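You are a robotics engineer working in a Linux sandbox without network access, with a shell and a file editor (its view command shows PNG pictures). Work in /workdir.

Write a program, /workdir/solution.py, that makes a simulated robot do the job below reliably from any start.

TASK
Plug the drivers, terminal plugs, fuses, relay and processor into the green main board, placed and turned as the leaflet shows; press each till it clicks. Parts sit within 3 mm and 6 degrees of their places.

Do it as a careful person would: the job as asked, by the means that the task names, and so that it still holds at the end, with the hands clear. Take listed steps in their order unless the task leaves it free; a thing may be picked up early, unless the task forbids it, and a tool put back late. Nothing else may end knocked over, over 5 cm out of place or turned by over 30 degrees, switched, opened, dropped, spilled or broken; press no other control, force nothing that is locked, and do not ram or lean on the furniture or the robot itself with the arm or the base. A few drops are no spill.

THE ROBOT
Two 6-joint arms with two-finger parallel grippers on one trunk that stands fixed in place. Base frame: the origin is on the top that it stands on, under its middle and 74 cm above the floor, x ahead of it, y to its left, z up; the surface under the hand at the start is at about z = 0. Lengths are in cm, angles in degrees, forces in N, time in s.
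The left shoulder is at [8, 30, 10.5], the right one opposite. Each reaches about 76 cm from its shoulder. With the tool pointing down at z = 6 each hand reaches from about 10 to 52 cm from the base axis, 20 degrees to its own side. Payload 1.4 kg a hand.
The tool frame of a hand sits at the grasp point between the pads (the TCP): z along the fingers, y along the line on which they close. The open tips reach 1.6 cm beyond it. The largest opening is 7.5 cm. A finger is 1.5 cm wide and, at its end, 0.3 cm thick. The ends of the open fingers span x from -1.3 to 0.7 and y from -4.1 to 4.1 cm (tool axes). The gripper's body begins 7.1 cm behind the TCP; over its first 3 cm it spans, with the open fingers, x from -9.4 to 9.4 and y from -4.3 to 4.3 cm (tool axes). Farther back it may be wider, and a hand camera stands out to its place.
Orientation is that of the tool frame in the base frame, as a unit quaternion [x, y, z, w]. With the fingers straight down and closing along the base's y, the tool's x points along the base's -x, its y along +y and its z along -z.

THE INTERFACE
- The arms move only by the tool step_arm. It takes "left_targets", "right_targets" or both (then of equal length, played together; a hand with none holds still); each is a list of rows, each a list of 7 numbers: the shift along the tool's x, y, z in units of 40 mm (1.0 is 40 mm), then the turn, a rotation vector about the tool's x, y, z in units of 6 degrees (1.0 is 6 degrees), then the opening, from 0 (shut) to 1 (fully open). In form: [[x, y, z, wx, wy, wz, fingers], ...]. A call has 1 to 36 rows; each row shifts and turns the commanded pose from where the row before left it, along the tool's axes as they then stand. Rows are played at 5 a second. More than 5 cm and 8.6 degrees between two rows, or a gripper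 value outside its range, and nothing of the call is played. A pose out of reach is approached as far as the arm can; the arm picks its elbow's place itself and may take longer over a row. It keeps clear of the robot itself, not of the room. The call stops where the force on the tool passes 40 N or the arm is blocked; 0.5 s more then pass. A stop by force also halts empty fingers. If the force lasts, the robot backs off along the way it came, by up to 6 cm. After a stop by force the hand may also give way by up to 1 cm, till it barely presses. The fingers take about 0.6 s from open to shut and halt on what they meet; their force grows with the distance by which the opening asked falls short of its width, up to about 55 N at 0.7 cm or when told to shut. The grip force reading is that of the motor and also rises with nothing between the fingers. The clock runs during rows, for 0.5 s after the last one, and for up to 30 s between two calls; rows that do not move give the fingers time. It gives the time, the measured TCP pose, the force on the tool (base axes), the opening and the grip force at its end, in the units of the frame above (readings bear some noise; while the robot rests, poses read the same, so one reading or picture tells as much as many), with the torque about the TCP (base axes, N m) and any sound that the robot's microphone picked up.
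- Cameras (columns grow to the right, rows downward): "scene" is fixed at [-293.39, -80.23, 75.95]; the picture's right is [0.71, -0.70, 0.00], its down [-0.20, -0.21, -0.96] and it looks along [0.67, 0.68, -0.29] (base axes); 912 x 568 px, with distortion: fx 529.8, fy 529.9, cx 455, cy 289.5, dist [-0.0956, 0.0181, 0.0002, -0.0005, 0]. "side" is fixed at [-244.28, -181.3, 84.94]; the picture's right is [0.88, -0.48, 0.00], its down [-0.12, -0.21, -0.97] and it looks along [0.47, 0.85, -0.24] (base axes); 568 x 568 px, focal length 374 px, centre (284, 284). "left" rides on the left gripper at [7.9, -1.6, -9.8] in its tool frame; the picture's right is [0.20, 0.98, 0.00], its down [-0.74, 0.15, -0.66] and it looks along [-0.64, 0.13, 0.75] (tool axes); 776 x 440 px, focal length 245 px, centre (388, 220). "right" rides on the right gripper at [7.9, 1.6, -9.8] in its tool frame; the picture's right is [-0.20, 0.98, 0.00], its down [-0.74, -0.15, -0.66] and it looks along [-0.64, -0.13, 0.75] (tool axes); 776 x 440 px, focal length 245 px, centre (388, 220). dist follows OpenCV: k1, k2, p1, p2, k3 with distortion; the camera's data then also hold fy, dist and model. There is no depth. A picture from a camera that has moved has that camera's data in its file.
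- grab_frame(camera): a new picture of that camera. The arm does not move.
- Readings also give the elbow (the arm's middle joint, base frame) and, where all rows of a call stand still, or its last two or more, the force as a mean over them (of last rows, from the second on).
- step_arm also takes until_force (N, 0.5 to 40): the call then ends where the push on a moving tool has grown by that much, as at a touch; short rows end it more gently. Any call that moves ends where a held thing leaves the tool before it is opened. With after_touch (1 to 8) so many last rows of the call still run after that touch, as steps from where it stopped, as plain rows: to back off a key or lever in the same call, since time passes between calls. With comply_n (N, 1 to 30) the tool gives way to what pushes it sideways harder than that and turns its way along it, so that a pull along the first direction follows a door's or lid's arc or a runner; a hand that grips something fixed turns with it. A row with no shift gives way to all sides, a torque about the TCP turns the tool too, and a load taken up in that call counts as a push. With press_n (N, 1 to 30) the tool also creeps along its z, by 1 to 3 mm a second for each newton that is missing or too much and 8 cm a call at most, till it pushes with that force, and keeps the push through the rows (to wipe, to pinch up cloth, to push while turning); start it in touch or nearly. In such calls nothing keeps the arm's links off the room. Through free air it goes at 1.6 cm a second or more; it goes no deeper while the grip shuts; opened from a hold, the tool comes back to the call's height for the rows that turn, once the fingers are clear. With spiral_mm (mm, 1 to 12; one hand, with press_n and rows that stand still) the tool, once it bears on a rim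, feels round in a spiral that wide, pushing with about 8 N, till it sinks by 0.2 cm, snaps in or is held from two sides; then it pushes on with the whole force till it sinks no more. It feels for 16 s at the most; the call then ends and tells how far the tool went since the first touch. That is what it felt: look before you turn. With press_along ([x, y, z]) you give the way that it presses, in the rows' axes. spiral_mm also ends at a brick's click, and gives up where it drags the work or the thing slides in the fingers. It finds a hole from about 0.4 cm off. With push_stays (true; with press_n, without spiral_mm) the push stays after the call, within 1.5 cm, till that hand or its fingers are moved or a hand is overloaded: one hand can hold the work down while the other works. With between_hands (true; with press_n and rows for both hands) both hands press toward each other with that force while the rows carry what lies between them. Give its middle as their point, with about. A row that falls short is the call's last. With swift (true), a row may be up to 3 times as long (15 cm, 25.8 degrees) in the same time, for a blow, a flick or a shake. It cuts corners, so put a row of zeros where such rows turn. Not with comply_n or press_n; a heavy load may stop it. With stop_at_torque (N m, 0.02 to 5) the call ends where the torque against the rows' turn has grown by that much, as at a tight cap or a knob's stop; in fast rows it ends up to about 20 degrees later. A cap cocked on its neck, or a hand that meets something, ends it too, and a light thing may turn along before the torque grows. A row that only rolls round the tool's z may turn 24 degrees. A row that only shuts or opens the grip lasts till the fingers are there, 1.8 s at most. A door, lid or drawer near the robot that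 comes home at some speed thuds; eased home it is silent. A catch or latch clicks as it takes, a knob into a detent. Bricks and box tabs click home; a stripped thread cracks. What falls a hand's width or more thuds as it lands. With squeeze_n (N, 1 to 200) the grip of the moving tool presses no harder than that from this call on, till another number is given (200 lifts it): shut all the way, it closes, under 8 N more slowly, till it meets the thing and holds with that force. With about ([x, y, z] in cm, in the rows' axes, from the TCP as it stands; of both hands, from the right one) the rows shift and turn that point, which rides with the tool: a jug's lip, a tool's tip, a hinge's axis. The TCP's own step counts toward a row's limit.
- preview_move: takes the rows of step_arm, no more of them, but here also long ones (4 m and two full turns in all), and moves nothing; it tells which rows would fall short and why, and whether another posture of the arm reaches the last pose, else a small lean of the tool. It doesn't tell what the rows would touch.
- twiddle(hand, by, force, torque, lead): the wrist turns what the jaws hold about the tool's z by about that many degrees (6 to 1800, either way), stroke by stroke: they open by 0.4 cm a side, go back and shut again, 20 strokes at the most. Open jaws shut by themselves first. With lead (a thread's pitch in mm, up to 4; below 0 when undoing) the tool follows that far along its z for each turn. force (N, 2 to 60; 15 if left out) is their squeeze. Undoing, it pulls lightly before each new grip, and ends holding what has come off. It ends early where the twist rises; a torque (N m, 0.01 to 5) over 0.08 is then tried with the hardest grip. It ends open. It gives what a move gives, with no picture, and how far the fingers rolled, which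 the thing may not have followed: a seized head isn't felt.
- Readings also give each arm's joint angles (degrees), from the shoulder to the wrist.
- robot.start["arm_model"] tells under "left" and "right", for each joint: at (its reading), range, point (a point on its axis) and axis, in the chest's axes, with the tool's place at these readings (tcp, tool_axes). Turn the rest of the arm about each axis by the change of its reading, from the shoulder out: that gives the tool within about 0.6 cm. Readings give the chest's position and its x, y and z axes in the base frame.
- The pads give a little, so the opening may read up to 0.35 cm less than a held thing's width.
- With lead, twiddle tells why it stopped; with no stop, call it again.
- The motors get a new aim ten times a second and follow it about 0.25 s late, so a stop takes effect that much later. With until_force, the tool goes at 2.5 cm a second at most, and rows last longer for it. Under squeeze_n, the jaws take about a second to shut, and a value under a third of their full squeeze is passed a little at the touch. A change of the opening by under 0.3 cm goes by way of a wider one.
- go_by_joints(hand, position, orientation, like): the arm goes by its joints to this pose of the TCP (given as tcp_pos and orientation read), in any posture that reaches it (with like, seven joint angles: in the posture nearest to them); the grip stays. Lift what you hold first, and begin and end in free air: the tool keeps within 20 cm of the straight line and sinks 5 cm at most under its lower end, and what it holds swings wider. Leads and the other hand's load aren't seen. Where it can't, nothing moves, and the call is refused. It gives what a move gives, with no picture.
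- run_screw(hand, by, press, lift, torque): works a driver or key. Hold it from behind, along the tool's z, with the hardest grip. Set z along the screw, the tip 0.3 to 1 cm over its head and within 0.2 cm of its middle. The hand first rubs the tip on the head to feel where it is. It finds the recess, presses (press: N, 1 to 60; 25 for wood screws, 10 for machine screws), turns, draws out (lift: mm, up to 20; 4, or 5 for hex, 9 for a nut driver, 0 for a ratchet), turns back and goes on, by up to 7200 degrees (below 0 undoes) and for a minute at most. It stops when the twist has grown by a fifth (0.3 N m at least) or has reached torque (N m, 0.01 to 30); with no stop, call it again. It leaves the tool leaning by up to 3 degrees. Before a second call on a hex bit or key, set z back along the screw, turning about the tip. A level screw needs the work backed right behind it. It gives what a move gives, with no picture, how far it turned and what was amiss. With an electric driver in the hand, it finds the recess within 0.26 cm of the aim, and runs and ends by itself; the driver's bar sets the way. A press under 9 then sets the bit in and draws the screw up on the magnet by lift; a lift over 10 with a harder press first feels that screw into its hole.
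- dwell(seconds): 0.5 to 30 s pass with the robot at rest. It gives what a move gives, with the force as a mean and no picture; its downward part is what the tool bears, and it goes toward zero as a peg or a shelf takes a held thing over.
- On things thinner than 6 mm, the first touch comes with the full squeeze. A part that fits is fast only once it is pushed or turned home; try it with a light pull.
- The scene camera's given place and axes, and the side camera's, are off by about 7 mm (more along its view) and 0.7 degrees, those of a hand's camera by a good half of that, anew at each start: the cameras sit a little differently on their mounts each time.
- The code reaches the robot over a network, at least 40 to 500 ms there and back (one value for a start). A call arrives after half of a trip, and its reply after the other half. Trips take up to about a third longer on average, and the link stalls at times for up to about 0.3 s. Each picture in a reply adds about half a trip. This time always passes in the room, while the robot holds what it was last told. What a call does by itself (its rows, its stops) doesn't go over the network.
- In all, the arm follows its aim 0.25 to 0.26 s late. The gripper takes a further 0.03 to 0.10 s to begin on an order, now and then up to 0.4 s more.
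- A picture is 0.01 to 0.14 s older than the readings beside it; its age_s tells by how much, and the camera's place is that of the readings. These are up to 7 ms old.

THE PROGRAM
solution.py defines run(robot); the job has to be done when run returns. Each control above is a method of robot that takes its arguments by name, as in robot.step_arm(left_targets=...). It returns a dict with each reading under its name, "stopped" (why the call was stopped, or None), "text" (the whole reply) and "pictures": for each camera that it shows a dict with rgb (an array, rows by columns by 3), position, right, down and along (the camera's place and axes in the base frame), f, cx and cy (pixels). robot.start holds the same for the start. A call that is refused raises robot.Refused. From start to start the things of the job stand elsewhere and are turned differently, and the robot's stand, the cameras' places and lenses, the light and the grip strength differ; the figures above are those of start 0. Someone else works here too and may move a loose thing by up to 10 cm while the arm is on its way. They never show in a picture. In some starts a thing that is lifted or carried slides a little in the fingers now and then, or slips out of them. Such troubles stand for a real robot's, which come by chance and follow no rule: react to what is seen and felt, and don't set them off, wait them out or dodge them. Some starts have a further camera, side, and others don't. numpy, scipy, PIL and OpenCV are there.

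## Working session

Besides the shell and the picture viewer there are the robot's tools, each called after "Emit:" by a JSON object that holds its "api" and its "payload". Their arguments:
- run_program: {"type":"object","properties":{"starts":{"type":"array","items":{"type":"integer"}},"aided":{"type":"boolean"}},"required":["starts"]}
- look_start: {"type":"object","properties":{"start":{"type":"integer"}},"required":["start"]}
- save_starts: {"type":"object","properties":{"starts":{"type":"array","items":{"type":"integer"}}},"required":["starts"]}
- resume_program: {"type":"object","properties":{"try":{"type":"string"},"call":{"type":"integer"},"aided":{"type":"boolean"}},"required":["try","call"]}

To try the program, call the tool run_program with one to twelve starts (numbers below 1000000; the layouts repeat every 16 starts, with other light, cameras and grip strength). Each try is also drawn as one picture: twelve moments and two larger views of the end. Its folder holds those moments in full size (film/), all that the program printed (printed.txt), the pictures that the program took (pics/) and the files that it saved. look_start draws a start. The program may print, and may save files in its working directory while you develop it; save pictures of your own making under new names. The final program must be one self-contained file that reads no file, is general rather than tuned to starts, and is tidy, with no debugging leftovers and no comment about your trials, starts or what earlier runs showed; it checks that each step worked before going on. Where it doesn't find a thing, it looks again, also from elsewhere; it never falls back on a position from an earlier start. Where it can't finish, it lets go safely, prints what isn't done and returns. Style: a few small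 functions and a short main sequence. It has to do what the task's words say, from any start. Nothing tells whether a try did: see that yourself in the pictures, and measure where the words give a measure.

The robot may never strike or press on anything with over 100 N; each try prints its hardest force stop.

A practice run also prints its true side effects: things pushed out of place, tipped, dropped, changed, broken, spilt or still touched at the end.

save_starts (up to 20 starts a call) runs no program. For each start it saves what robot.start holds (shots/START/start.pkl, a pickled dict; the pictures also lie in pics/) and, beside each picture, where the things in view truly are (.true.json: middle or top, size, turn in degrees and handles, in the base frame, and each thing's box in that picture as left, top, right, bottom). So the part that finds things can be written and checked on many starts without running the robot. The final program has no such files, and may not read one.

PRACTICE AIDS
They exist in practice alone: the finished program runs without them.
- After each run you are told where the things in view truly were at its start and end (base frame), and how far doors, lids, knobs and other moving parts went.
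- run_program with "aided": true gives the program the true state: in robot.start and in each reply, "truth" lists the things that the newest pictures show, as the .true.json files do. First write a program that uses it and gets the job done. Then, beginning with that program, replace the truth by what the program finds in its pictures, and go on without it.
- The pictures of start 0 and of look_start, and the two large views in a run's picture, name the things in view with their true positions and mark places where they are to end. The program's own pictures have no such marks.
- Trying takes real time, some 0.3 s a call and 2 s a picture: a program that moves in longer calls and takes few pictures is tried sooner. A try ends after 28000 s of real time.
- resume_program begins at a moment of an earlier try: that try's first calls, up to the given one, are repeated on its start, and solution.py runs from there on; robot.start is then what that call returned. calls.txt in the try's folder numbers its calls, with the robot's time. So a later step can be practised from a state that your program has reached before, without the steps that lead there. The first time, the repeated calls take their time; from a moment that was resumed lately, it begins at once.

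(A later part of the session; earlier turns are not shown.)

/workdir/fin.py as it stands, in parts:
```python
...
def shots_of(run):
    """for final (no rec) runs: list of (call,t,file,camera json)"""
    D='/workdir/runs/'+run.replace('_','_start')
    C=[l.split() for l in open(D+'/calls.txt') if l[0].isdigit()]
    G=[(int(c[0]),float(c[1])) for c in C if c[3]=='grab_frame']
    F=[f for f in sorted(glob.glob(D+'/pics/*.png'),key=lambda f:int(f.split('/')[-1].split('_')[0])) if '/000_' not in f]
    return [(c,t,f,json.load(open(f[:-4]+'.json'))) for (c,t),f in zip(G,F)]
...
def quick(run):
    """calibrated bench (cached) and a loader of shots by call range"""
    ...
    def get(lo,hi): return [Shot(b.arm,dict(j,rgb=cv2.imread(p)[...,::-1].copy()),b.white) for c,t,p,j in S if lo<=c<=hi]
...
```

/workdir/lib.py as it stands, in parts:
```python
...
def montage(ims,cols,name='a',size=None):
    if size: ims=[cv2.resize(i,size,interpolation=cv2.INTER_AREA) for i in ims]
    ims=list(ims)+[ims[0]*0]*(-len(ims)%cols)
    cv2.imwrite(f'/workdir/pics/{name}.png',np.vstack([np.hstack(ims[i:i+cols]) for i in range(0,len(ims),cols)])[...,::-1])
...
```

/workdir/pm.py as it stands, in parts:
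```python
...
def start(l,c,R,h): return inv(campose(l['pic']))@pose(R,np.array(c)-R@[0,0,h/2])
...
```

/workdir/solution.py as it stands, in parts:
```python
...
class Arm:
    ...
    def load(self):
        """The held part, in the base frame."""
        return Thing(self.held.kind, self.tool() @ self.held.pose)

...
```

Emit:
{"api": "run_program", "payload": {"starts": [80,81,83,85,88,91,93,94,98,100]}}

```text
start 80: the program ran to its end; ended at 1363 s after 620 calls; force stops 0; side effects: none; picture: runs/050_start80/film.png
truly, at the start (base frame, cm): green main board middle [39.7, 21.1, 1.4], turned 133.0 degrees; motor driver middle [43.5, 45.5, 1.2], turned -7.0 degrees; motor driver middle [54.9, 29.8, 1.2], turned -103.0 degrees; motor driver middle [45.9, 34.3, 1.2], turned -149.0 degrees; motor driver middle [75.9, 38.9, 1.2], turned -29.0 degrees; motor driver middle [73.5, 32.0, 1.2], turned 137.0 degrees; motor driver middle [71.1, 40.8, 1.1], turned 171.0 degrees; terminal plug middle [16.5, -5.5, 1.3], turned 104.0 degrees; terminal plug middle [60.2, 14.3, 0.7], turned -49.0 degrees; plug-in fuse middle [55.5, 11.6, 0.4], turned 167.0 degrees; plug-in fuse middle [66.2, 35.2, 1.8], turned -55.0 degrees; power relay middle [15.8, 10.0, 2.6], turned 153.0 degrees; processor module middle [12.0, 14.4, 1.0], turned -156.0 degrees; drive unit parts board middle [59.2, 39.1, 1.0], turned -135.0 degrees; drive unit parts board middle [23.1, 3.0, 1.0], turned -135.0 degrees; drive unit leaflet middle [62.1, -2.1, 13.3], turned -133.0 degrees
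truly, at the end (base frame, cm): green main board middle [39.7, 21.1, 1.4], turned 133.0 degrees; motor driver middle [34.9, 25.7, 3.2], turned 133.0 degrees; power relay middle [42.7, 24.9, 3.6], turned 132.0 degrees; processor module middle [37.2, 30.8, 3.0], turned 132.0 degrees; drive unit parts board middle [59.2, 39.1, 1.0], turned -135.0 degrees; drive unit parts board middle [23.1, 3.0, 1.0], turned -135.0 degrees; drive unit leaflet middle [62.1, -2.1, 13.3], turned -133.0 degrees
truly, parts that move: brown mailer left inner wall turns from 90 (shut) to 0 (open) degrees: 0 at the start, 0 to 0 on the way, 0 at the end
16 of 16 parts are plugged in.

start 81: the program ran to its end; ended at 1626 s after 724 calls; force stops 0; side effects: none; picture: runs/050_start81/film.png
truly, at the start (base frame, cm): green main board middle [38.1, 23.1, 1.4], turned -138.0 degrees; motor driver middle [35.6, 40.1, 1.2], turned 134.0 degrees; motor driver middle [51.1, 53.2, 1.2], turned 14.0 degrees; terminal plug middle [46.6, 8.0, 1.3], turned -44.0 degrees; terminal plug middle [37.3, -2.9, 1.3], turned -157.0 degrees; terminal plug middle [32.6, -7.8, 1.3], turned 93.0 degrees; plug-in fuse middle [64.4, 25.7, 1.1], turned 177.0 degrees; plug-in fuse middle [60.1, 24.7, 0.4], turned -31.0 degrees; power relay middle [40.1, 5.9, 1.6], turned -81.0 degrees; drive unit parts board middle [23.1, 3.0, 1.0], turned -135.0 degrees; drive unit leaflet middle [68.5, 3.8, 13.3], turned -134.0 degrees
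truly, at the end (base frame, cm): green main board middle [38.0, 23.2, 1.4], turned -138.0 degrees; motor driver middle [36.6, 21.4, 3.2], turned 43.0 degrees; motor driver middle [30.1, 15.5, 3.2], turned 41.0 degrees; motor driver middle [33.4, 18.5, 3.2], turned 42.0 degrees; motor driver middle [39.9, 24.4, 3.2], turned 42.0 degrees; terminal plug middle [37.0, 14.5, 3.2], turned -138.0 degrees; terminal plug middle [46.8, 23.3, 3.2], turned -138.0 degrees; terminal plug middle [43.5, 20.4, 3.3], turned -137.0 degrees; terminal plug middle [33.7, 11.5, 3.2], turned -138.0 degrees; terminal plug middle [40.3, 17.4, 3.2], turned -138.0 degrees; terminal plug middle [50.1, 26.3, 3.2], turned -138.0 degrees; power relay middle [34.2, 26.2, 3.6], turned -138.0 degrees; processor module middle [28.3, 20.9, 3.0], turned -138.0 degrees; drive unit parts board middle [23.1, 3.0, 1.0], turned -135.0 degrees; drive unit leaflet middle [68.5, 3.8, 13.3], turned -134.0 degrees; drive unit parts board middle [59.2, 39.1, 1.0], turned -135.0 degrees
truly, parts that move: brown mailer left inner wall turns from 90 (shut) to 0 (open) degrees: 0 at the start, 0 to 0 on the way, 0 at the end; brown mailer lid turns from 90 (shut) to 0 (open) degrees: -0 at the start, -0 to -0 on the way, -0 at the end; brown mailer left outer wall turns from 90 (shut) to 0 (open) degrees: -0 at the start, -0 to -0 on the way, -0 at the end
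16 of 16 parts are plugged in.

start 83: the program ran to its end; ended at 1532 s after 652 calls; force stops 0; side effects: none; picture: runs/050_start83/film.png
truly, at the start (base frame, cm): green main board middle [26.7, 34.0, 1.4], turned 134.0 degrees; motor driver middle [56.0, 59.0, 1.2], turned -49.0 degrees; motor driver middle [50.4, 30.5, 1.2], turned 45.0 degrees; motor driver middle [51.9, 61.9, 1.2], turned -129.0 degrees; motor driver middle [63.0, 53.7, 1.2], turned -99.0 degrees; motor driver middle [40.9, 39.1, 1.2], turned 21.0 degrees; motor driver middle [67.0, 44.9, 1.1], turned 92.0 degrees; terminal plug middle [3.7, 14.7, 2.3], turned -54.0 degrees; terminal plug middle [26.7, 4.6, 2.3], turned -134.0 degrees; terminal plug middle [25.4, -5.9, 1.3], turned 64.0 degrees; terminal plug middle [34.8, 17.1, 1.3], turned -105.0 degrees; terminal plug middle [16.8, 8.5, 2.3], turned -149.0 degrees; terminal plug middle [21.5, -4.2, 1.3], turned -126.0 degrees; plug-in fuse middle [55.6, 43.1, 1.4], turned 150.0 degrees; plug-in fuse middle [58.5, 28.0, 0.4], turned 28.0 degrees; power relay middle [41.2, 12.2, 1.6], turned -52.0 degrees
truly, at the end (base frame, cm): green main board middle [26.7, 34.0, 1.4], turned 134.0 degrees; motor driver middle [31.1, 29.0, 3.2], turned -46.0 degrees; motor driver middle [34.1, 25.9, 3.2], turned 134.0 degrees; motor driver middle [21.8, 38.4, 3.2], turned -46.0 degrees; motor driver middle [24.9, 35.3, 3.2], turned 134.0 degrees; motor driver middle [28.0, 32.2, 3.2], turned -46.0 degrees; motor driver middle [18.7, 41.6, 3.2], turned -46.0 degrees; terminal plug middle [27.2, 25.2, 3.2], turned 134.0 degrees; terminal plug middle [30.3, 22.1, 3.2], turned 134.0 degrees; plug-in fuse middle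 [37.7, 29.7, 3.4], turned 134.0 degrees; plug-in fuse middle [33.9, 33.5, 3.4], turned 135.0 degrees; power relay middle [29.6, 37.9, 3.6], turned 134.0 degrees; processor module middle [24.0, 43.6, 3.0], turned 135.0 degrees; drive unit parts board middle [52.1, 46.2, 1.0], turned -135.0 degrees; drive unit parts board middle [14.0, 9.7, 1.0], turned -143.0 degrees; drive unit leaflet middle [54.7, 7.1, 13.3], turned -134.0 degrees
16 of 16 parts are plugged in.

start 85: the program ran to its end; ended at 1952 s after 790 calls; force stops 0; side effects: none; picture: runs/050_start85/film.png
truly, at the start (base frame, cm): green main board middle [31.6, 23.5, 1.4], turned -135.0 degrees; motor driver middle [58.3, 33.0, 2.2], turned -134.0 degrees; motor driver middle [45.3, 19.9, 1.2], turned 102.0 degrees; motor driver middle [50.2, 13.6, 1.2], turned -166.0 degrees; motor driver middle [43.1, 53.9, 1.2], turned -43.0 degrees; terminal plug middle [23.1, 1.8, 2.3], turned 128.0 degrees; terminal plug middle [35.7, 2.3, 1.3], turned 107.0 degrees; terminal plug middle [11.2, -2.3, 2.3], turned 71.0 degrees; plug-in fuse middle [70.0, 39.8, 0.4], turned 36.0 degrees; plug-in fuse middle [57.4, 24.6, 0.8], turned 71.0 degrees; power relay middle [13.4, -9.1, 1.6], turned 75.0 degrees; processor module middle [40.4, 10.2, 1.0], turned -173.0 degrees; drive unit parts board middle [51.4, 39.4, 1.0], turned -130.0 degrees; drive unit parts board middle [16.1, 3.0, 1.0], turned -135.0 degrees; drive unit leaflet middle [55.9, -2.2, 13.3], turned -137.0 degrees
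truly, at the end (base frame, cm): green main board middle [31.6, 23.5, 1.4], turned -135.0 degrees; motor driver middle [30.3, 21.7, 3.2], turned 46.0 degrees; motor driver middle [36.5, 27.9, 3.2], turned -136.0 degrees; motor driver middle [24.1, 15.5, 3.2], turned 44.0 degrees; motor driver middle [39.7, 31.1, 3.2], turned -135.0 degrees; motor driver middle [33.4, 24.8, 3.2], turned -135.0 degrees; motor driver middle [27.2, 18.6, 3.2], turned -135.0 degrees; terminal plug middle [27.9, 11.7, 3.3], turned -135.0 degrees; terminal plug middle [34.2, 17.9, 3.2], turned -135.0 degrees; terminal plug middle [37.3, 21.0, 3.2], turned -135.0 degrees; terminal plug middle [31.0, 14.8, 3.2], turned -135.0 degrees; terminal plug middle [40.4, 24.1, 3.2], turned -135.0 degrees; power relay middle [27.6, 26.3, 3.6], turned -136.0 degrees; processor module middle [22.0, 20.7, 3.0], turned -135.0 degrees; drive unit parts board middle [16.1, 3.0, 1.0], turned -135.0 degrees; drive unit leaflet middle [55.9, -2.2, 13.3], turned -137.0 degrees
16 of 16 parts are plugged in.

start 88: the program ran to its end; ended at 1394 s after 549 calls; force stops 0; side effects: none; picture: runs/050_start88/film.png
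truly, at the start (base frame, cm): green main board middle [31.0, 23.7, 1.4], turned -138.0 degrees; motor driver middle [55.6, 18.3, 1.2], turned -111.0 degrees; motor driver middle [46.1, 49.5, 2.2], turned 58.0 degrees; motor driver middle [62.2, 45.6, 1.2], turned -180.0 degrees; motor driver middle [50.3, 15.8, 1.2], turned -97.0 degrees; motor driver middle [18.1, 30.1, 1.2], turned 110.0 degrees; terminal plug middle [28.9, -3.7, 1.3], turned -42.0 degrees; terminal plug middle [44.0, 7.9, 1.3], turned 72.0 degrees; terminal plug middle [30.8, -7.7, 1.3], turned 90.0 degrees; plug-in fuse middle [47.1, 55.5, 0.4], turned 63.0 degrees; plug-in fuse middle [40.4, 47.0, 0.4], turned -128.0 degrees; power relay middle [9.1, -6.6, 1.6], turned 169.0 degrees; processor module middle [38.3, 1.6, 1.0], turned -102.0 degrees; drive unit parts board middle [16.1, 3.0, 1.0], turned -135.0 degrees; drive unit leaflet middle [55.8, -2.9, 13.3], turned -136.0 degrees; drive unit parts board middle [52.4, 38.2, 1.0], turned -134.0 degrees
truly, at the end (base frame, cm): green main board middle [31.0, 23.6, 1.4], turned -138.0 degrees; motor driver middle [36.1, 27.8, 3.2], turned -138.0 degrees; motor driver middle [23.0, 16.0, 3.2], turned -138.0 degrees; motor driver middle [29.6, 21.9, 3.2], turned -138.0 degrees; motor driver middle [32.9, 24.8, 3.2], turned 42.0 degrees; motor driver middle [26.3, 19.0, 3.2], turned -139.0 degrees; terminal plug middle [26.6, 12.0, 3.2], turned -138.0 degrees; terminal plug middle [43.0, 26.7, 3.2], turned -138.0 degrees; terminal plug middle [39.7, 23.7, 3.2], turned -138.0 degrees; terminal plug middle [33.2, 17.9, 3.2], turned -138.0 degrees; terminal plug middle [36.4, 20.8, 3.2], turned -138.0 degrees; terminal plug middle [29.9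, 14.9, 3.2], turned -138.0 degrees; plug-in fuse middle [35.8, 34.4, 3.4], turned 42.0 degrees; plug-in fuse middle [31.8, 30.8, 3.4], turned 42.0 degrees; power relay middle [27.1, 26.7, 3.6], turned -139.0 degrees; processor module middle [21.2, 21.3, 3.0], turned -139.0 degrees
truly, parts that move: brown mailer left front ear turns from 90 (shut) to 0 (open) degrees: -0 at the start, -0 to -0 on the way, -0 at the end; brown mailer left inner wall turns from 90 (shut) to 0 (open) degrees: 0 at the start, 0 to 0 on the way, 0 at the end; brown mailer left lid wing turns from 90 (shut) to 0 (open) degrees: 0 at the start, 0 to 0 on the way, 0 at the end; brown mailer back wall turns from 90 (shut) to 0 (open) degrees: -0 at the start, -0 to -0 on the way, -0 at the end; brown mailer lid turns from 90 (shut) to 0 (open) degrees: -0 at the start, -0 to -0 on the way, -0 at the end; brown mailer front wall turns from 90 (shut) to 0 (open) degrees: 0 at the start, 0 to 0 on the way, 0 at the end; brown mailer left outer wall turns from 90 (shut) to 0 (open) degrees: -0 at the start, -0 to -0 on the way, -0 at the end; brown mailer tuck flap turns from 90 (shut) to 0 (open) degrees: -0 at the start, -0 to -0 on the way, -0 at the end
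16 of 16 parts are plugged in.

start 91: the program ran to its end; ended at 1840 s after 695 calls; force stops 0; side effects: none; picture: runs/050_start91/film.png
truly, at the start (base frame, cm): green main board middle [25.5, -39.1, 1.4], turned 64.0 degrees; motor driver middle [30.7, -4.2, 1.2], turned -165.0 degrees; motor driver middle [33.6, -13.8, 1.2], turned 97.0 degrees; terminal plug middle [51.8, -22.7, 1.3], turned -12.0 degrees; terminal plug middle [62.5, -47.5, 2.3], turned 62.0 degrees; terminal plug middle [58.7, -60.3, 0.7], turned 38.0 degrees; terminal plug middle [47.7, -58.9, 2.3], turned 170.0 degrees; terminal plug middle [47.9, -17.7, 1.3], turned 17.0 degrees; terminal plug middle [45.0, -23.9, 1.3], turned 8.0 degrees; plug-in fuse middle [36.3, -2.9, 0.4], turned -25.0 degrees; power relay middle [60.3, -32.2, 1.4], turned 151.0 degrees; processor module middle [65.1, -54.5, 1.0], turned 41.0 degrees; drive unit parts board middle [53.3, -48.1, 1.0], turned -39.0 degrees; drive unit parts board middle [17.5, -11.5, 1.0], turned -45.0 degrees; drive unit leaflet middle [58.9, -8.5, 13.3], turned -44.0 degrees
truly, at the end (base frame, cm): green main board middle [25.5, -39.1, 1.4], turned 64.0 degrees; motor driver middle [22.2, -44.8, 3.2], turned -116.0 degrees; plug-in fuse middle [27.4, -46.0, 3.4], turned 63.0 degrees; power relay middle [30.2, -40.5, 3.6], turned 64.0 degrees; processor module middle [33.7, -33.3, 3.0], turned 63.0 degrees; drive unit parts board middle [53.3, -48.1, 1.0], turned -39.0 degrees; drive unit leaflet middle [58.9, -8.5, 13.3], turned -44.0 degrees; drive unit parts board middle [17.5, -11.5, 1.0], turned -45.0 degrees
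truly, parts that move: brown mailer left inner wall turns from 90 (shut) to 0 (open) degrees: 0 at the start, 0 to 0 on the way, 0 at the end; brown mailer left lid wing turns from 90 (shut) to 0 (open) degrees: 0 at the start, 0 to 0 on the way, 0 at the end; brown mailer left front ear turns from 90 (shut) to 0 (open) degrees: -0 at the start, -0 to -0 on the way, -0 at the end
16 of 16 parts are plugged in.

start 93: the program ran to its end; ended at 1547 s after 681 calls; force stops 0; side effects: none; picture: runs/050_start93/film.png
truly, at the start (base frame, cm): green main board middle [22.4, -40.6, 1.4], turned 60.0 degrees; motor driver middle [16.1, -11.9, 2.2], turned 61.0 degrees; motor driver middle [34.3, -6.3, 1.1], turned -177.0 degrees; motor driver middle [30.4, -13.3, 1.2], turned 141.0 degrees; motor driver middle [43.8, -13.5, 1.2], turned 64.0 degrees; motor driver middle [18.2, -3.7, 2.3], turned 177.0 degrees; motor driver middle [12.9, -0.5, 1.2], turned -4.0 degrees; terminal plug middle [37.3, -53.2, 1.3], turned 46.0 degrees; terminal plug middle [48.4, -30.7, 1.3], turned -149.0 degrees; terminal plug middle [47.1, -37.8, 0.7], turned -118.0 degrees; terminal plug middle [64.6, -50.8, 1.3], turned 84.0 degrees; terminal plug middle [42.1, -50.5, 2.3], turned -139.0 degrees; terminal plug middle [54.7, -41.1, 2.3], turned -83.0 degrees; plug-in fuse middle [40.4, -20.4, 0.4], turned -154.0 degrees; plug-in fuse middle [37.3, -22.6, 0.4], turned 38.0 degrees; power relay middle [43.4, -62.9, 1.6], turned -89.0 degrees
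truly, at the end (base frame, cm): green main board middle [22.4, -40.6, 1.4], turned 60.0 degrees; motor driver middle [16.6, -49.9, 3.2], turned 60.0 degrees; motor driver middle [23.1, -38.5, 3.2], turned -120.0 degrees; motor driver middle [20.9, -42.3, 3.2], turned 60.0 degrees; motor driver middle [18.7, -46.1, 3.2], turned -120.0 degrees; motor driver middle [27.5, -30.9, 3.2], turned 60.0 degrees; motor driver middle [25.3, -34.7, 3.2], turned -120.0 degrees; terminal plug middle [11.9, -47.2, 3.2], turned 60.0 degrees; terminal plug middle [14.0, -43.4, 3.2], turned 60.0 degrees; terminal plug middle [20.6, -32.0, 3.2], turned 60.0 degrees; terminal plug middle [22.8, -28.2, 3.2], turned 60.0 degrees; terminal plug middle [16.2, -39.6, 3.2], turned 60.0 degrees; terminal plug middle [18.4, -35.8, 3.2], turned 60.0 degrees; plug-in fuse middle [21.1, -52.3, 3.4], turned 61.0 degrees; plug-in fuse middle [23.8, -47.7, 3.5], turned 60.0 degrees; power relay middle [26.9, -42.3, 3.6], turned 60.0 degrees
16 of 16 parts are plugged in.

start 94: the program ran to its end; ended at 1685 s after 668 calls; force stops 0; side effects: none; picture: runs/050_start94/film.png
truly, at the start (base frame, cm): green main board middle [36.8, -27.5, 1.4], turned 145.0 degrees; motor driver middle [11.2, -20.1, 2.2], turned 43.0 degrees; motor driver middle [1.2, -12.9, 1.2], turned 61.0 degrees; motor driver middle [18.7, 4.4, 1.2], turned -5.0 degrees; motor driver middle [24.5, -3.9, 2.2], turned -13.0 degrees; motor driver middle [11.3, -2.2, 1.1], turned 152.0 degrees; motor driver middle [19.3, -36.7, 1.2], turned 87.0 degrees; terminal plug middle [59.8, -56.4, 1.3], turned -71.0 degrees; terminal plug middle [62.6, -33.2, 1.3], turned -44.0 degrees; plug-in fuse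 middle [35.5, -3.1, 0.4], turned 39.0 degrees; power relay middle [59.8, -36.6, 2.6], turned 37.0 degrees; processor module middle [32.1, -49.6, 1.0], turned -95.0 degrees; drive unit parts board middle [53.5, -47.6, 1.0], turned -45.0 degrees; drive unit parts board middle [17.5, -11.5, 1.0], turned -45.0 degrees; drive unit leaflet middle [58.8, -7.0, 13.3], turned -45.0 degrees
truly, at the end (base frame, cm): green main board middle [36.9, -27.5, 1.4], turned 145.0 degrees; motor driver middle [27.7, -21.4, 3.2], turned 145.0 degrees; motor driver middle [45.6, -34.2, 3.2], turned -35.0 degrees; motor driver middle [31.2, -24.0, 3.2], turned -35.0 degrees; terminal plug middle [28.1, -28.4, 3.2], turned 144.0 degrees; terminal plug middle [42.5, -38.6, 3.2], turned 144.0 degrees; terminal plug middle [24.5, -25.9, 3.2], turned 144.0 degrees; plug-in fuse middle [44.0, -26.7, 3.4], turned -35.0 degrees; processor module middle [32.5, -18.5, 3.0], turned 144.0 degrees; drive unit leaflet middle [58.8, -7.0, 13.3], turned -45.0 degrees; drive unit parts board middle [18.6, -11.0, 1.0], turned -51.0 degrees; drive unit parts board middle [53.5, -47.6, 1.0], turned -45.0 degrees
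16 of 16 parts are plugged in.

start 98: the program ran to its end; ended at 1507 s after 652 calls; force stops 0; side effects: none; picture: runs/050_start98/film.png
truly, at the start (base frame, cm): green main board middle [41.0, 21.5, 1.4], turned -136.0 degrees; motor driver middle [50.9, 13.6, 1.2], turned 143.0 degrees; motor driver middle [64.5, 19.1, 1.2], turned 67.0 degrees; motor driver middle [73.9, 29.6, 1.2], turned 25.0 degrees; motor driver middle [51.9, 48.3, 2.2], turned 155.0 degrees; motor driver middle [39.2, 43.1, 1.2], turned 113.0 degrees; terminal plug middle [45.5, 0.4, 1.3], turned -145.0 degrees; terminal plug middle [49.1, 2.8, 1.3], turned -20.0 degrees; terminal plug middle [34.6, 39.7, 1.3], turned -110.0 degrees; plug-in fuse middle [70.9, 40.3, 0.4], turned -32.0 degrees; plug-in fuse middle [58.3, 19.1, 0.4], turned -20.0 degrees; processor module middle [29.2, 33.9, 1.0], turned 100.0 degrees; drive unit parts board middle [59.2, 38.2, 1.0], turned -134.0 degrees; drive unit parts board middle [28.0, -2.0, 1.0], turned -134.0 degrees; drive unit leaflet middle [60.4, -4.1, 13.3], turned -136.0 degrees
truly, at the end (base frame, cm): green main board middle [41.0, 21.5, 1.4], turned -136.0 degrees; motor driver middle [49.2, 28.8, 3.2], turned -136.0 degrees; motor driver middle [39.7, 19.7, 3.2], turned 44.0 degrees; motor driver middle [33.3, 13.6, 3.2], turned 44.0 degrees; motor driver middle [46.1, 25.7, 3.2], turned 43.0 degrees; motor driver middle [42.8, 22.7, 3.2], turned 43.0 degrees; motor driver middle [36.5, 16.6, 3.2], turned -136.0 degrees; terminal plug middle [43.4, 15.7, 3.2], turned -136.0 degrees; terminal plug middle [40.2, 12.7, 3.2], turned -137.0 degrees; terminal plug middle [37.0, 9.7, 3.2], turned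 -136.0 degrees; terminal plug middle [46.6, 18.8, 3.2], turned -136.0 degrees; terminal plug middle [53.0, 24.9, 3.2], turned -136.0 degrees; plug-in fuse middle [45.5, 32.4, 3.4], turned 44.0 degrees; plug-in fuse middle [41.6, 28.6, 3.4], turned -137.0 degrees; power relay middle [37.1, 24.4, 3.6], turned -137.0 degrees; processor module middle [31.3, 18.9, 3.0], turned -136.0 degrees
truly, parts that move: brown mailer left outer wall turns from 90 (shut) to 0 (open) degrees: -0 at the start, -0 to -0 on the way, -0 at the end; brown mailer left inner wall turns from 90 (shut) to 0 (open) degrees: 0 at the start, 0 to 0 on the way, 0 at the end; brown mailer lid turns from 90 (shut) to 0 (open) degrees: -0 at the start, -0 to -0 on the way, -0 at the end
16 of 16 parts are plugged in.

start 100: the program ran to its end; ended at 1431 s after 619 calls; force stops 0; side effects: none; picture: runs/050_start100/film.png
truly, at the start (base frame, cm): green main board middle [33.0, -32.0, 1.4], turned -45.0 degrees; motor driver middle [45.1, -22.2, 1.2], turned -143.0 degrees; motor driver middle [31.7, -13.9, 1.2], turned 48.0 degrees; motor driver middle [20.8, -37.9, 1.2], turned -17.0 degrees; motor driver middle [11.6, -7.8, 2.2], turned 85.0 degrees; terminal plug middle [47.6, -62.8, 0.7], turned -75.0 degrees; terminal plug middle [59.0, -36.2, 2.3], turned 46.0 degrees; terminal plug middle [59.5, -55.6, 0.7], turned -127.0 degrees; power relay middle [67.3, -36.9, 1.4], turned 143.0 degrees; processor module middle [64.3, -55.0, 1.0], turned -149.0 degrees; drive unit parts board middle [53.5, -47.6, 1.0], turned -45.0 degrees; drive unit parts board middle [17.9, -11.1, 1.0], turned -46.0 degrees
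truly, at the end (base frame, cm): green main board middle [33.0, -32.0, 1.4], turned -45.0 degrees; motor driver middle [25.6, -23.9, 3.2], turned -45.0 degrees; motor driver middle [28.6, -27.0, 3.2], turned -46.0 degrees; motor driver middle [38.0, -36.4, 3.2], turned 134.0 degrees; motor driver middle [34.9, -33.3, 3.2], turned 135.0 degrees; motor driver middle [31.7, -30.2, 3.2], turned 135.0 degrees; motor driver middle [41.1, -39.5, 3.2], turned -45.0 degrees; power relay middle [30.2, -36.0, 3.6], turned -45.0 degrees; processor module middle [35.9, -41.6, 3.0], turned -45.0 degrees; drive unit parts board middle [53.5, -47.6, 1.0], turned -45.0 degrees; drive unit parts board middle [17.9, -11.1, 1.0], turned -46.0 degrees; drive unit leaflet middle [58.9, -11.1, 13.3], turned -39.0 degrees
16 of 16 parts are plugged in.
```

```bash
cd /workdir && export OMP_NUM_THREADS=1; cmp solution.py solution_v10.py && echo same; time python3 top.py 050; python3 - <<'E'
import json,glob
for s,key in ((4,'leaflet'),(3,'parts board')):
    seen=set()
    for f in glob.glob(f'/workdir/shots/{s}/pics/*.true.json'):
        J=json.load(open(f))
        for t in J if isinstance(J,list) else J.get('things',[]):
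            if key in t['name']: seen.add((t['name'],tuple(t['centre']),t['yaw']))
    print(s,seen)
E
grep -n -i -E "log\(|open\(|pickle|truth|debug|TODO|trial|run [0-9]|start [0-9]" solution.py | head
```

```text
same
050_80 worst mm 1.0 deg 1.9 socket 8 least share 0.44
050_100 worst mm 0.6 deg 1.8 socket 9 least share 0.53
050_81 worst mm 0.8 deg 2.5 socket 3 least share 0.63
050_83 worst mm 0.8 deg 2.5 socket 6 least share 0.49
050_85 worst mm 0.8 deg 3.1 socket 6 least share 0.62
050_88 worst mm 0.4 deg 2.8 socket 12 least share 0.51
050_91 worst mm 0.6 deg 2.5 socket 1 least share 0.58
050_93 worst mm 1.0 deg 2.3 socket 12 least share 0.59
050_94 worst mm 0.7 deg 2.5 socket 12 least share 0.49
050_98 worst mm 0.7 deg 2.1 socket 11 least share 0.61
4 set()
3 {('drive unit parts board', (14.0, 9.7, 1.0), -143.0), ('drive unit parts board', (52.1, 46.2, 1.0), -135.0)}
781:    colours = np.log(colours + 25.)
821:        image = np.log(crop(shot.rgb, window) + np.float32(20))
real	3m41.101s
user	7m1.487s
sys	0m0.884s
```

View /workdir/pics/a.png

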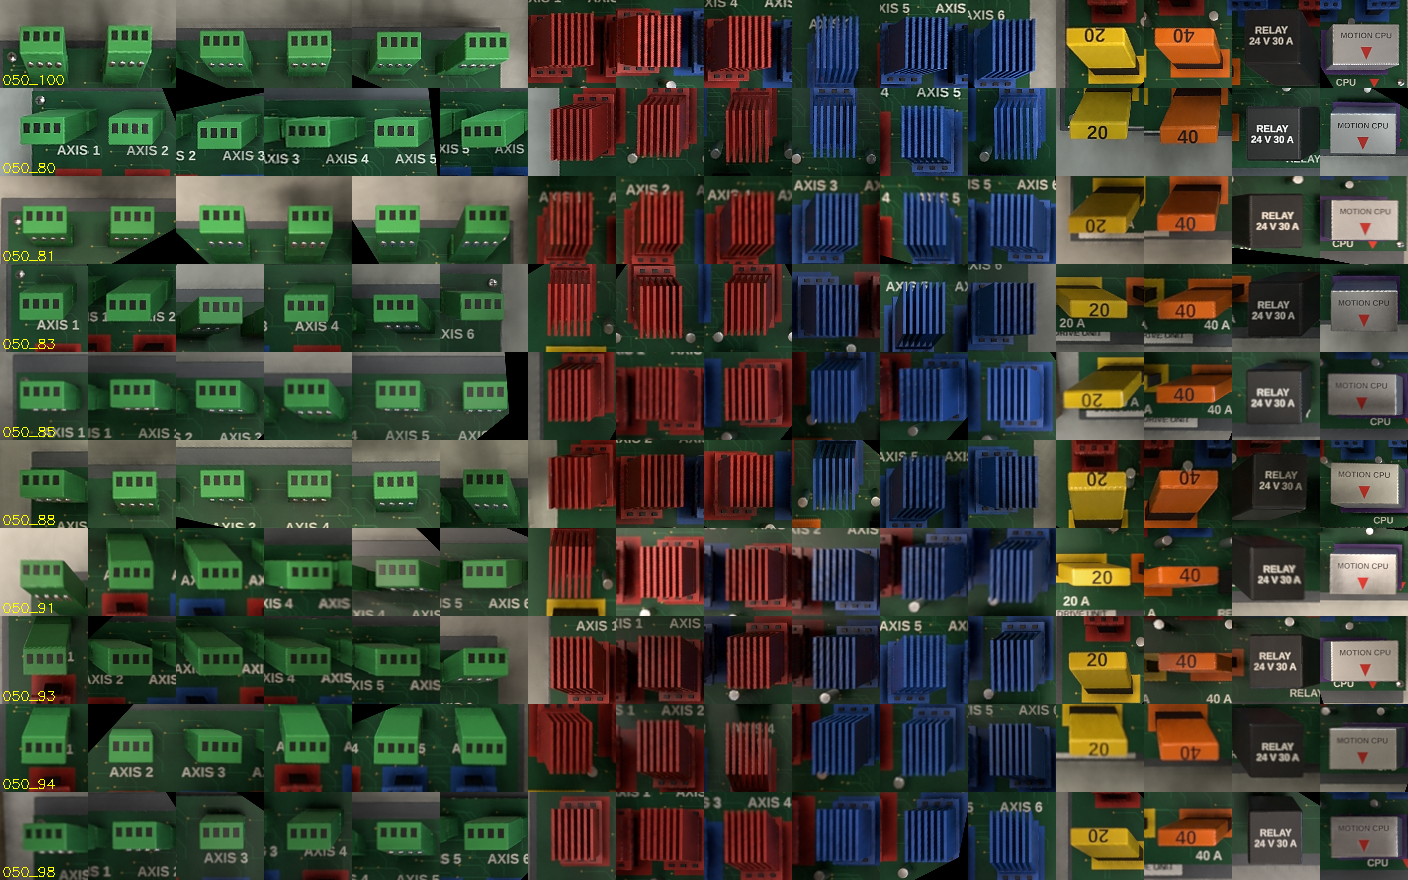

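```bash
cd /workdir && export OMP_NUM_THREADS=1; python3 - <<'E'
from fin import *
quick('050_100')
for s in (80,81,83,85,88,91,93,94,98,100):
    C=[l.split() for l in open(f'runs/050_start{s}/calls.txt') if l[0].isdigit()]
    t=''.join({'grab_frame':'p','step_arm':'s','go_by_joints':'j'}[c[3]] for c in C)
    looks=[(m.start(),m.group().count('p')) for m in re.finditer(r'(?<=p)(sj?p){6,}',t) if m.start()>50 and m.end()<len(t)-3]
    print(s,'balks',[m.start() for m in re.finditer('sjs',t)][1:],'searches',looks,'presses',len(re.findall('ps{7,}',t)))
E
```

```text
leaflet 0.32 [ 58.5  -9.    0.    0.    0.  -38. ]
80 balks [319] searches [] presses 17
81 balks [260] searches [(63, 16), (623, 22)] presses 20
83 balks [315] searches [] presses 18
85 balks [] searches [] presses 24
88 balks [329] searches [(357, 16)] presses 16
91 balks [] searches [] presses 18
93 balks [203] searches [] presses 18
94 balks [] searches [(480, 13)] presses 17
98 balks [] searches [] presses 18
100 balks [] searches [(388, 9)] presses 16
```

```bash
cd /workdir && export OMP_NUM_THREADS=1; python3 - <<'E'
from fin import *
ims=[]
for s,c in ((80,319),(81,260),(81,623),(83,315),(88,329),(88,357),(93,203),(94,480),(100,388)):
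    S=shots_of(f'050_{s}');i=max(k for k,x in enumerate(S) if x[0]<=c)
    for x in S[i-2:i+3]:
        im=cv2.resize(cv2.imread(x[2])[::-1,::-1,::-1][60:,140:-140],(250,190),interpolation=cv2.INTER_AREA).copy();cv2.putText(im,f'{s}:{x[0]}',(4,14),0,.5,(0,255,255),1);ims.append(im)
montage(ims,5)
E
```

```text
(no output)
```

View /workdir/pics/a.png

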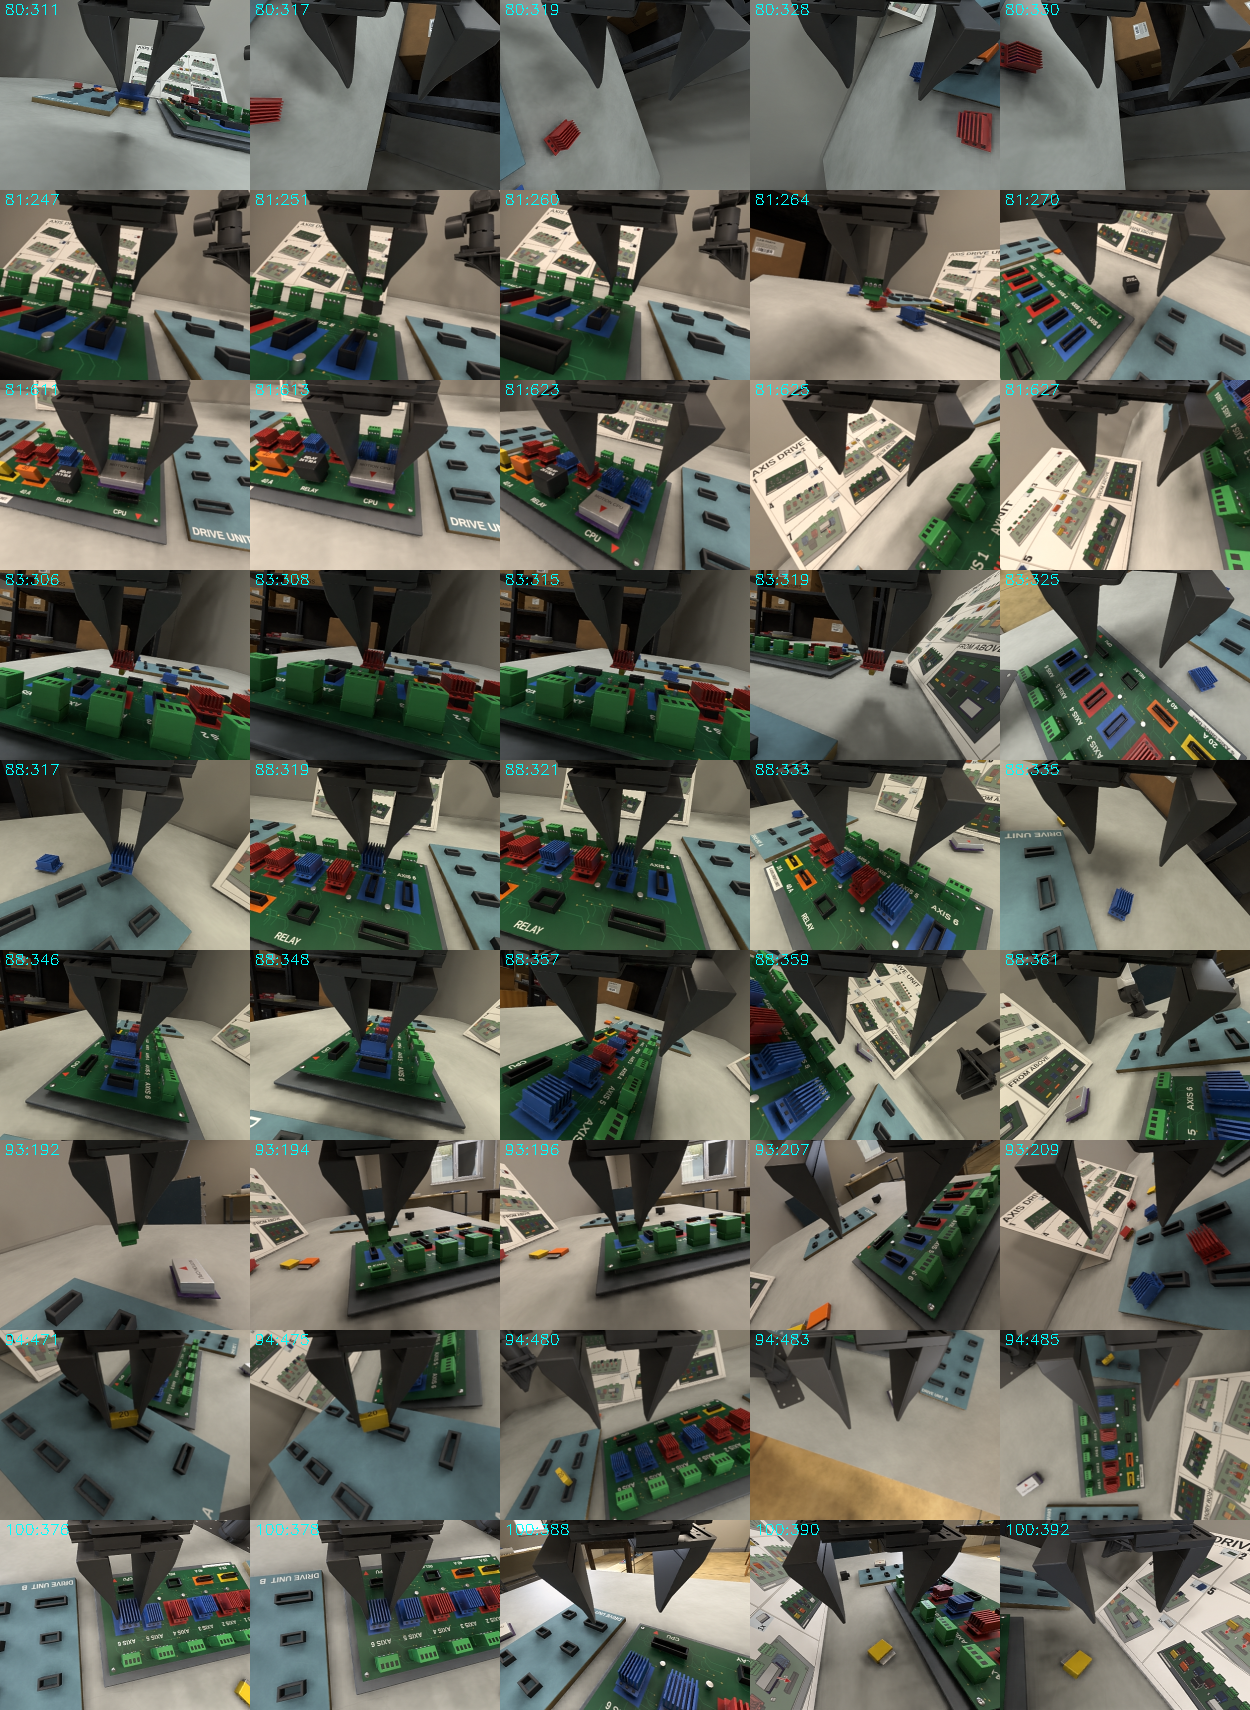

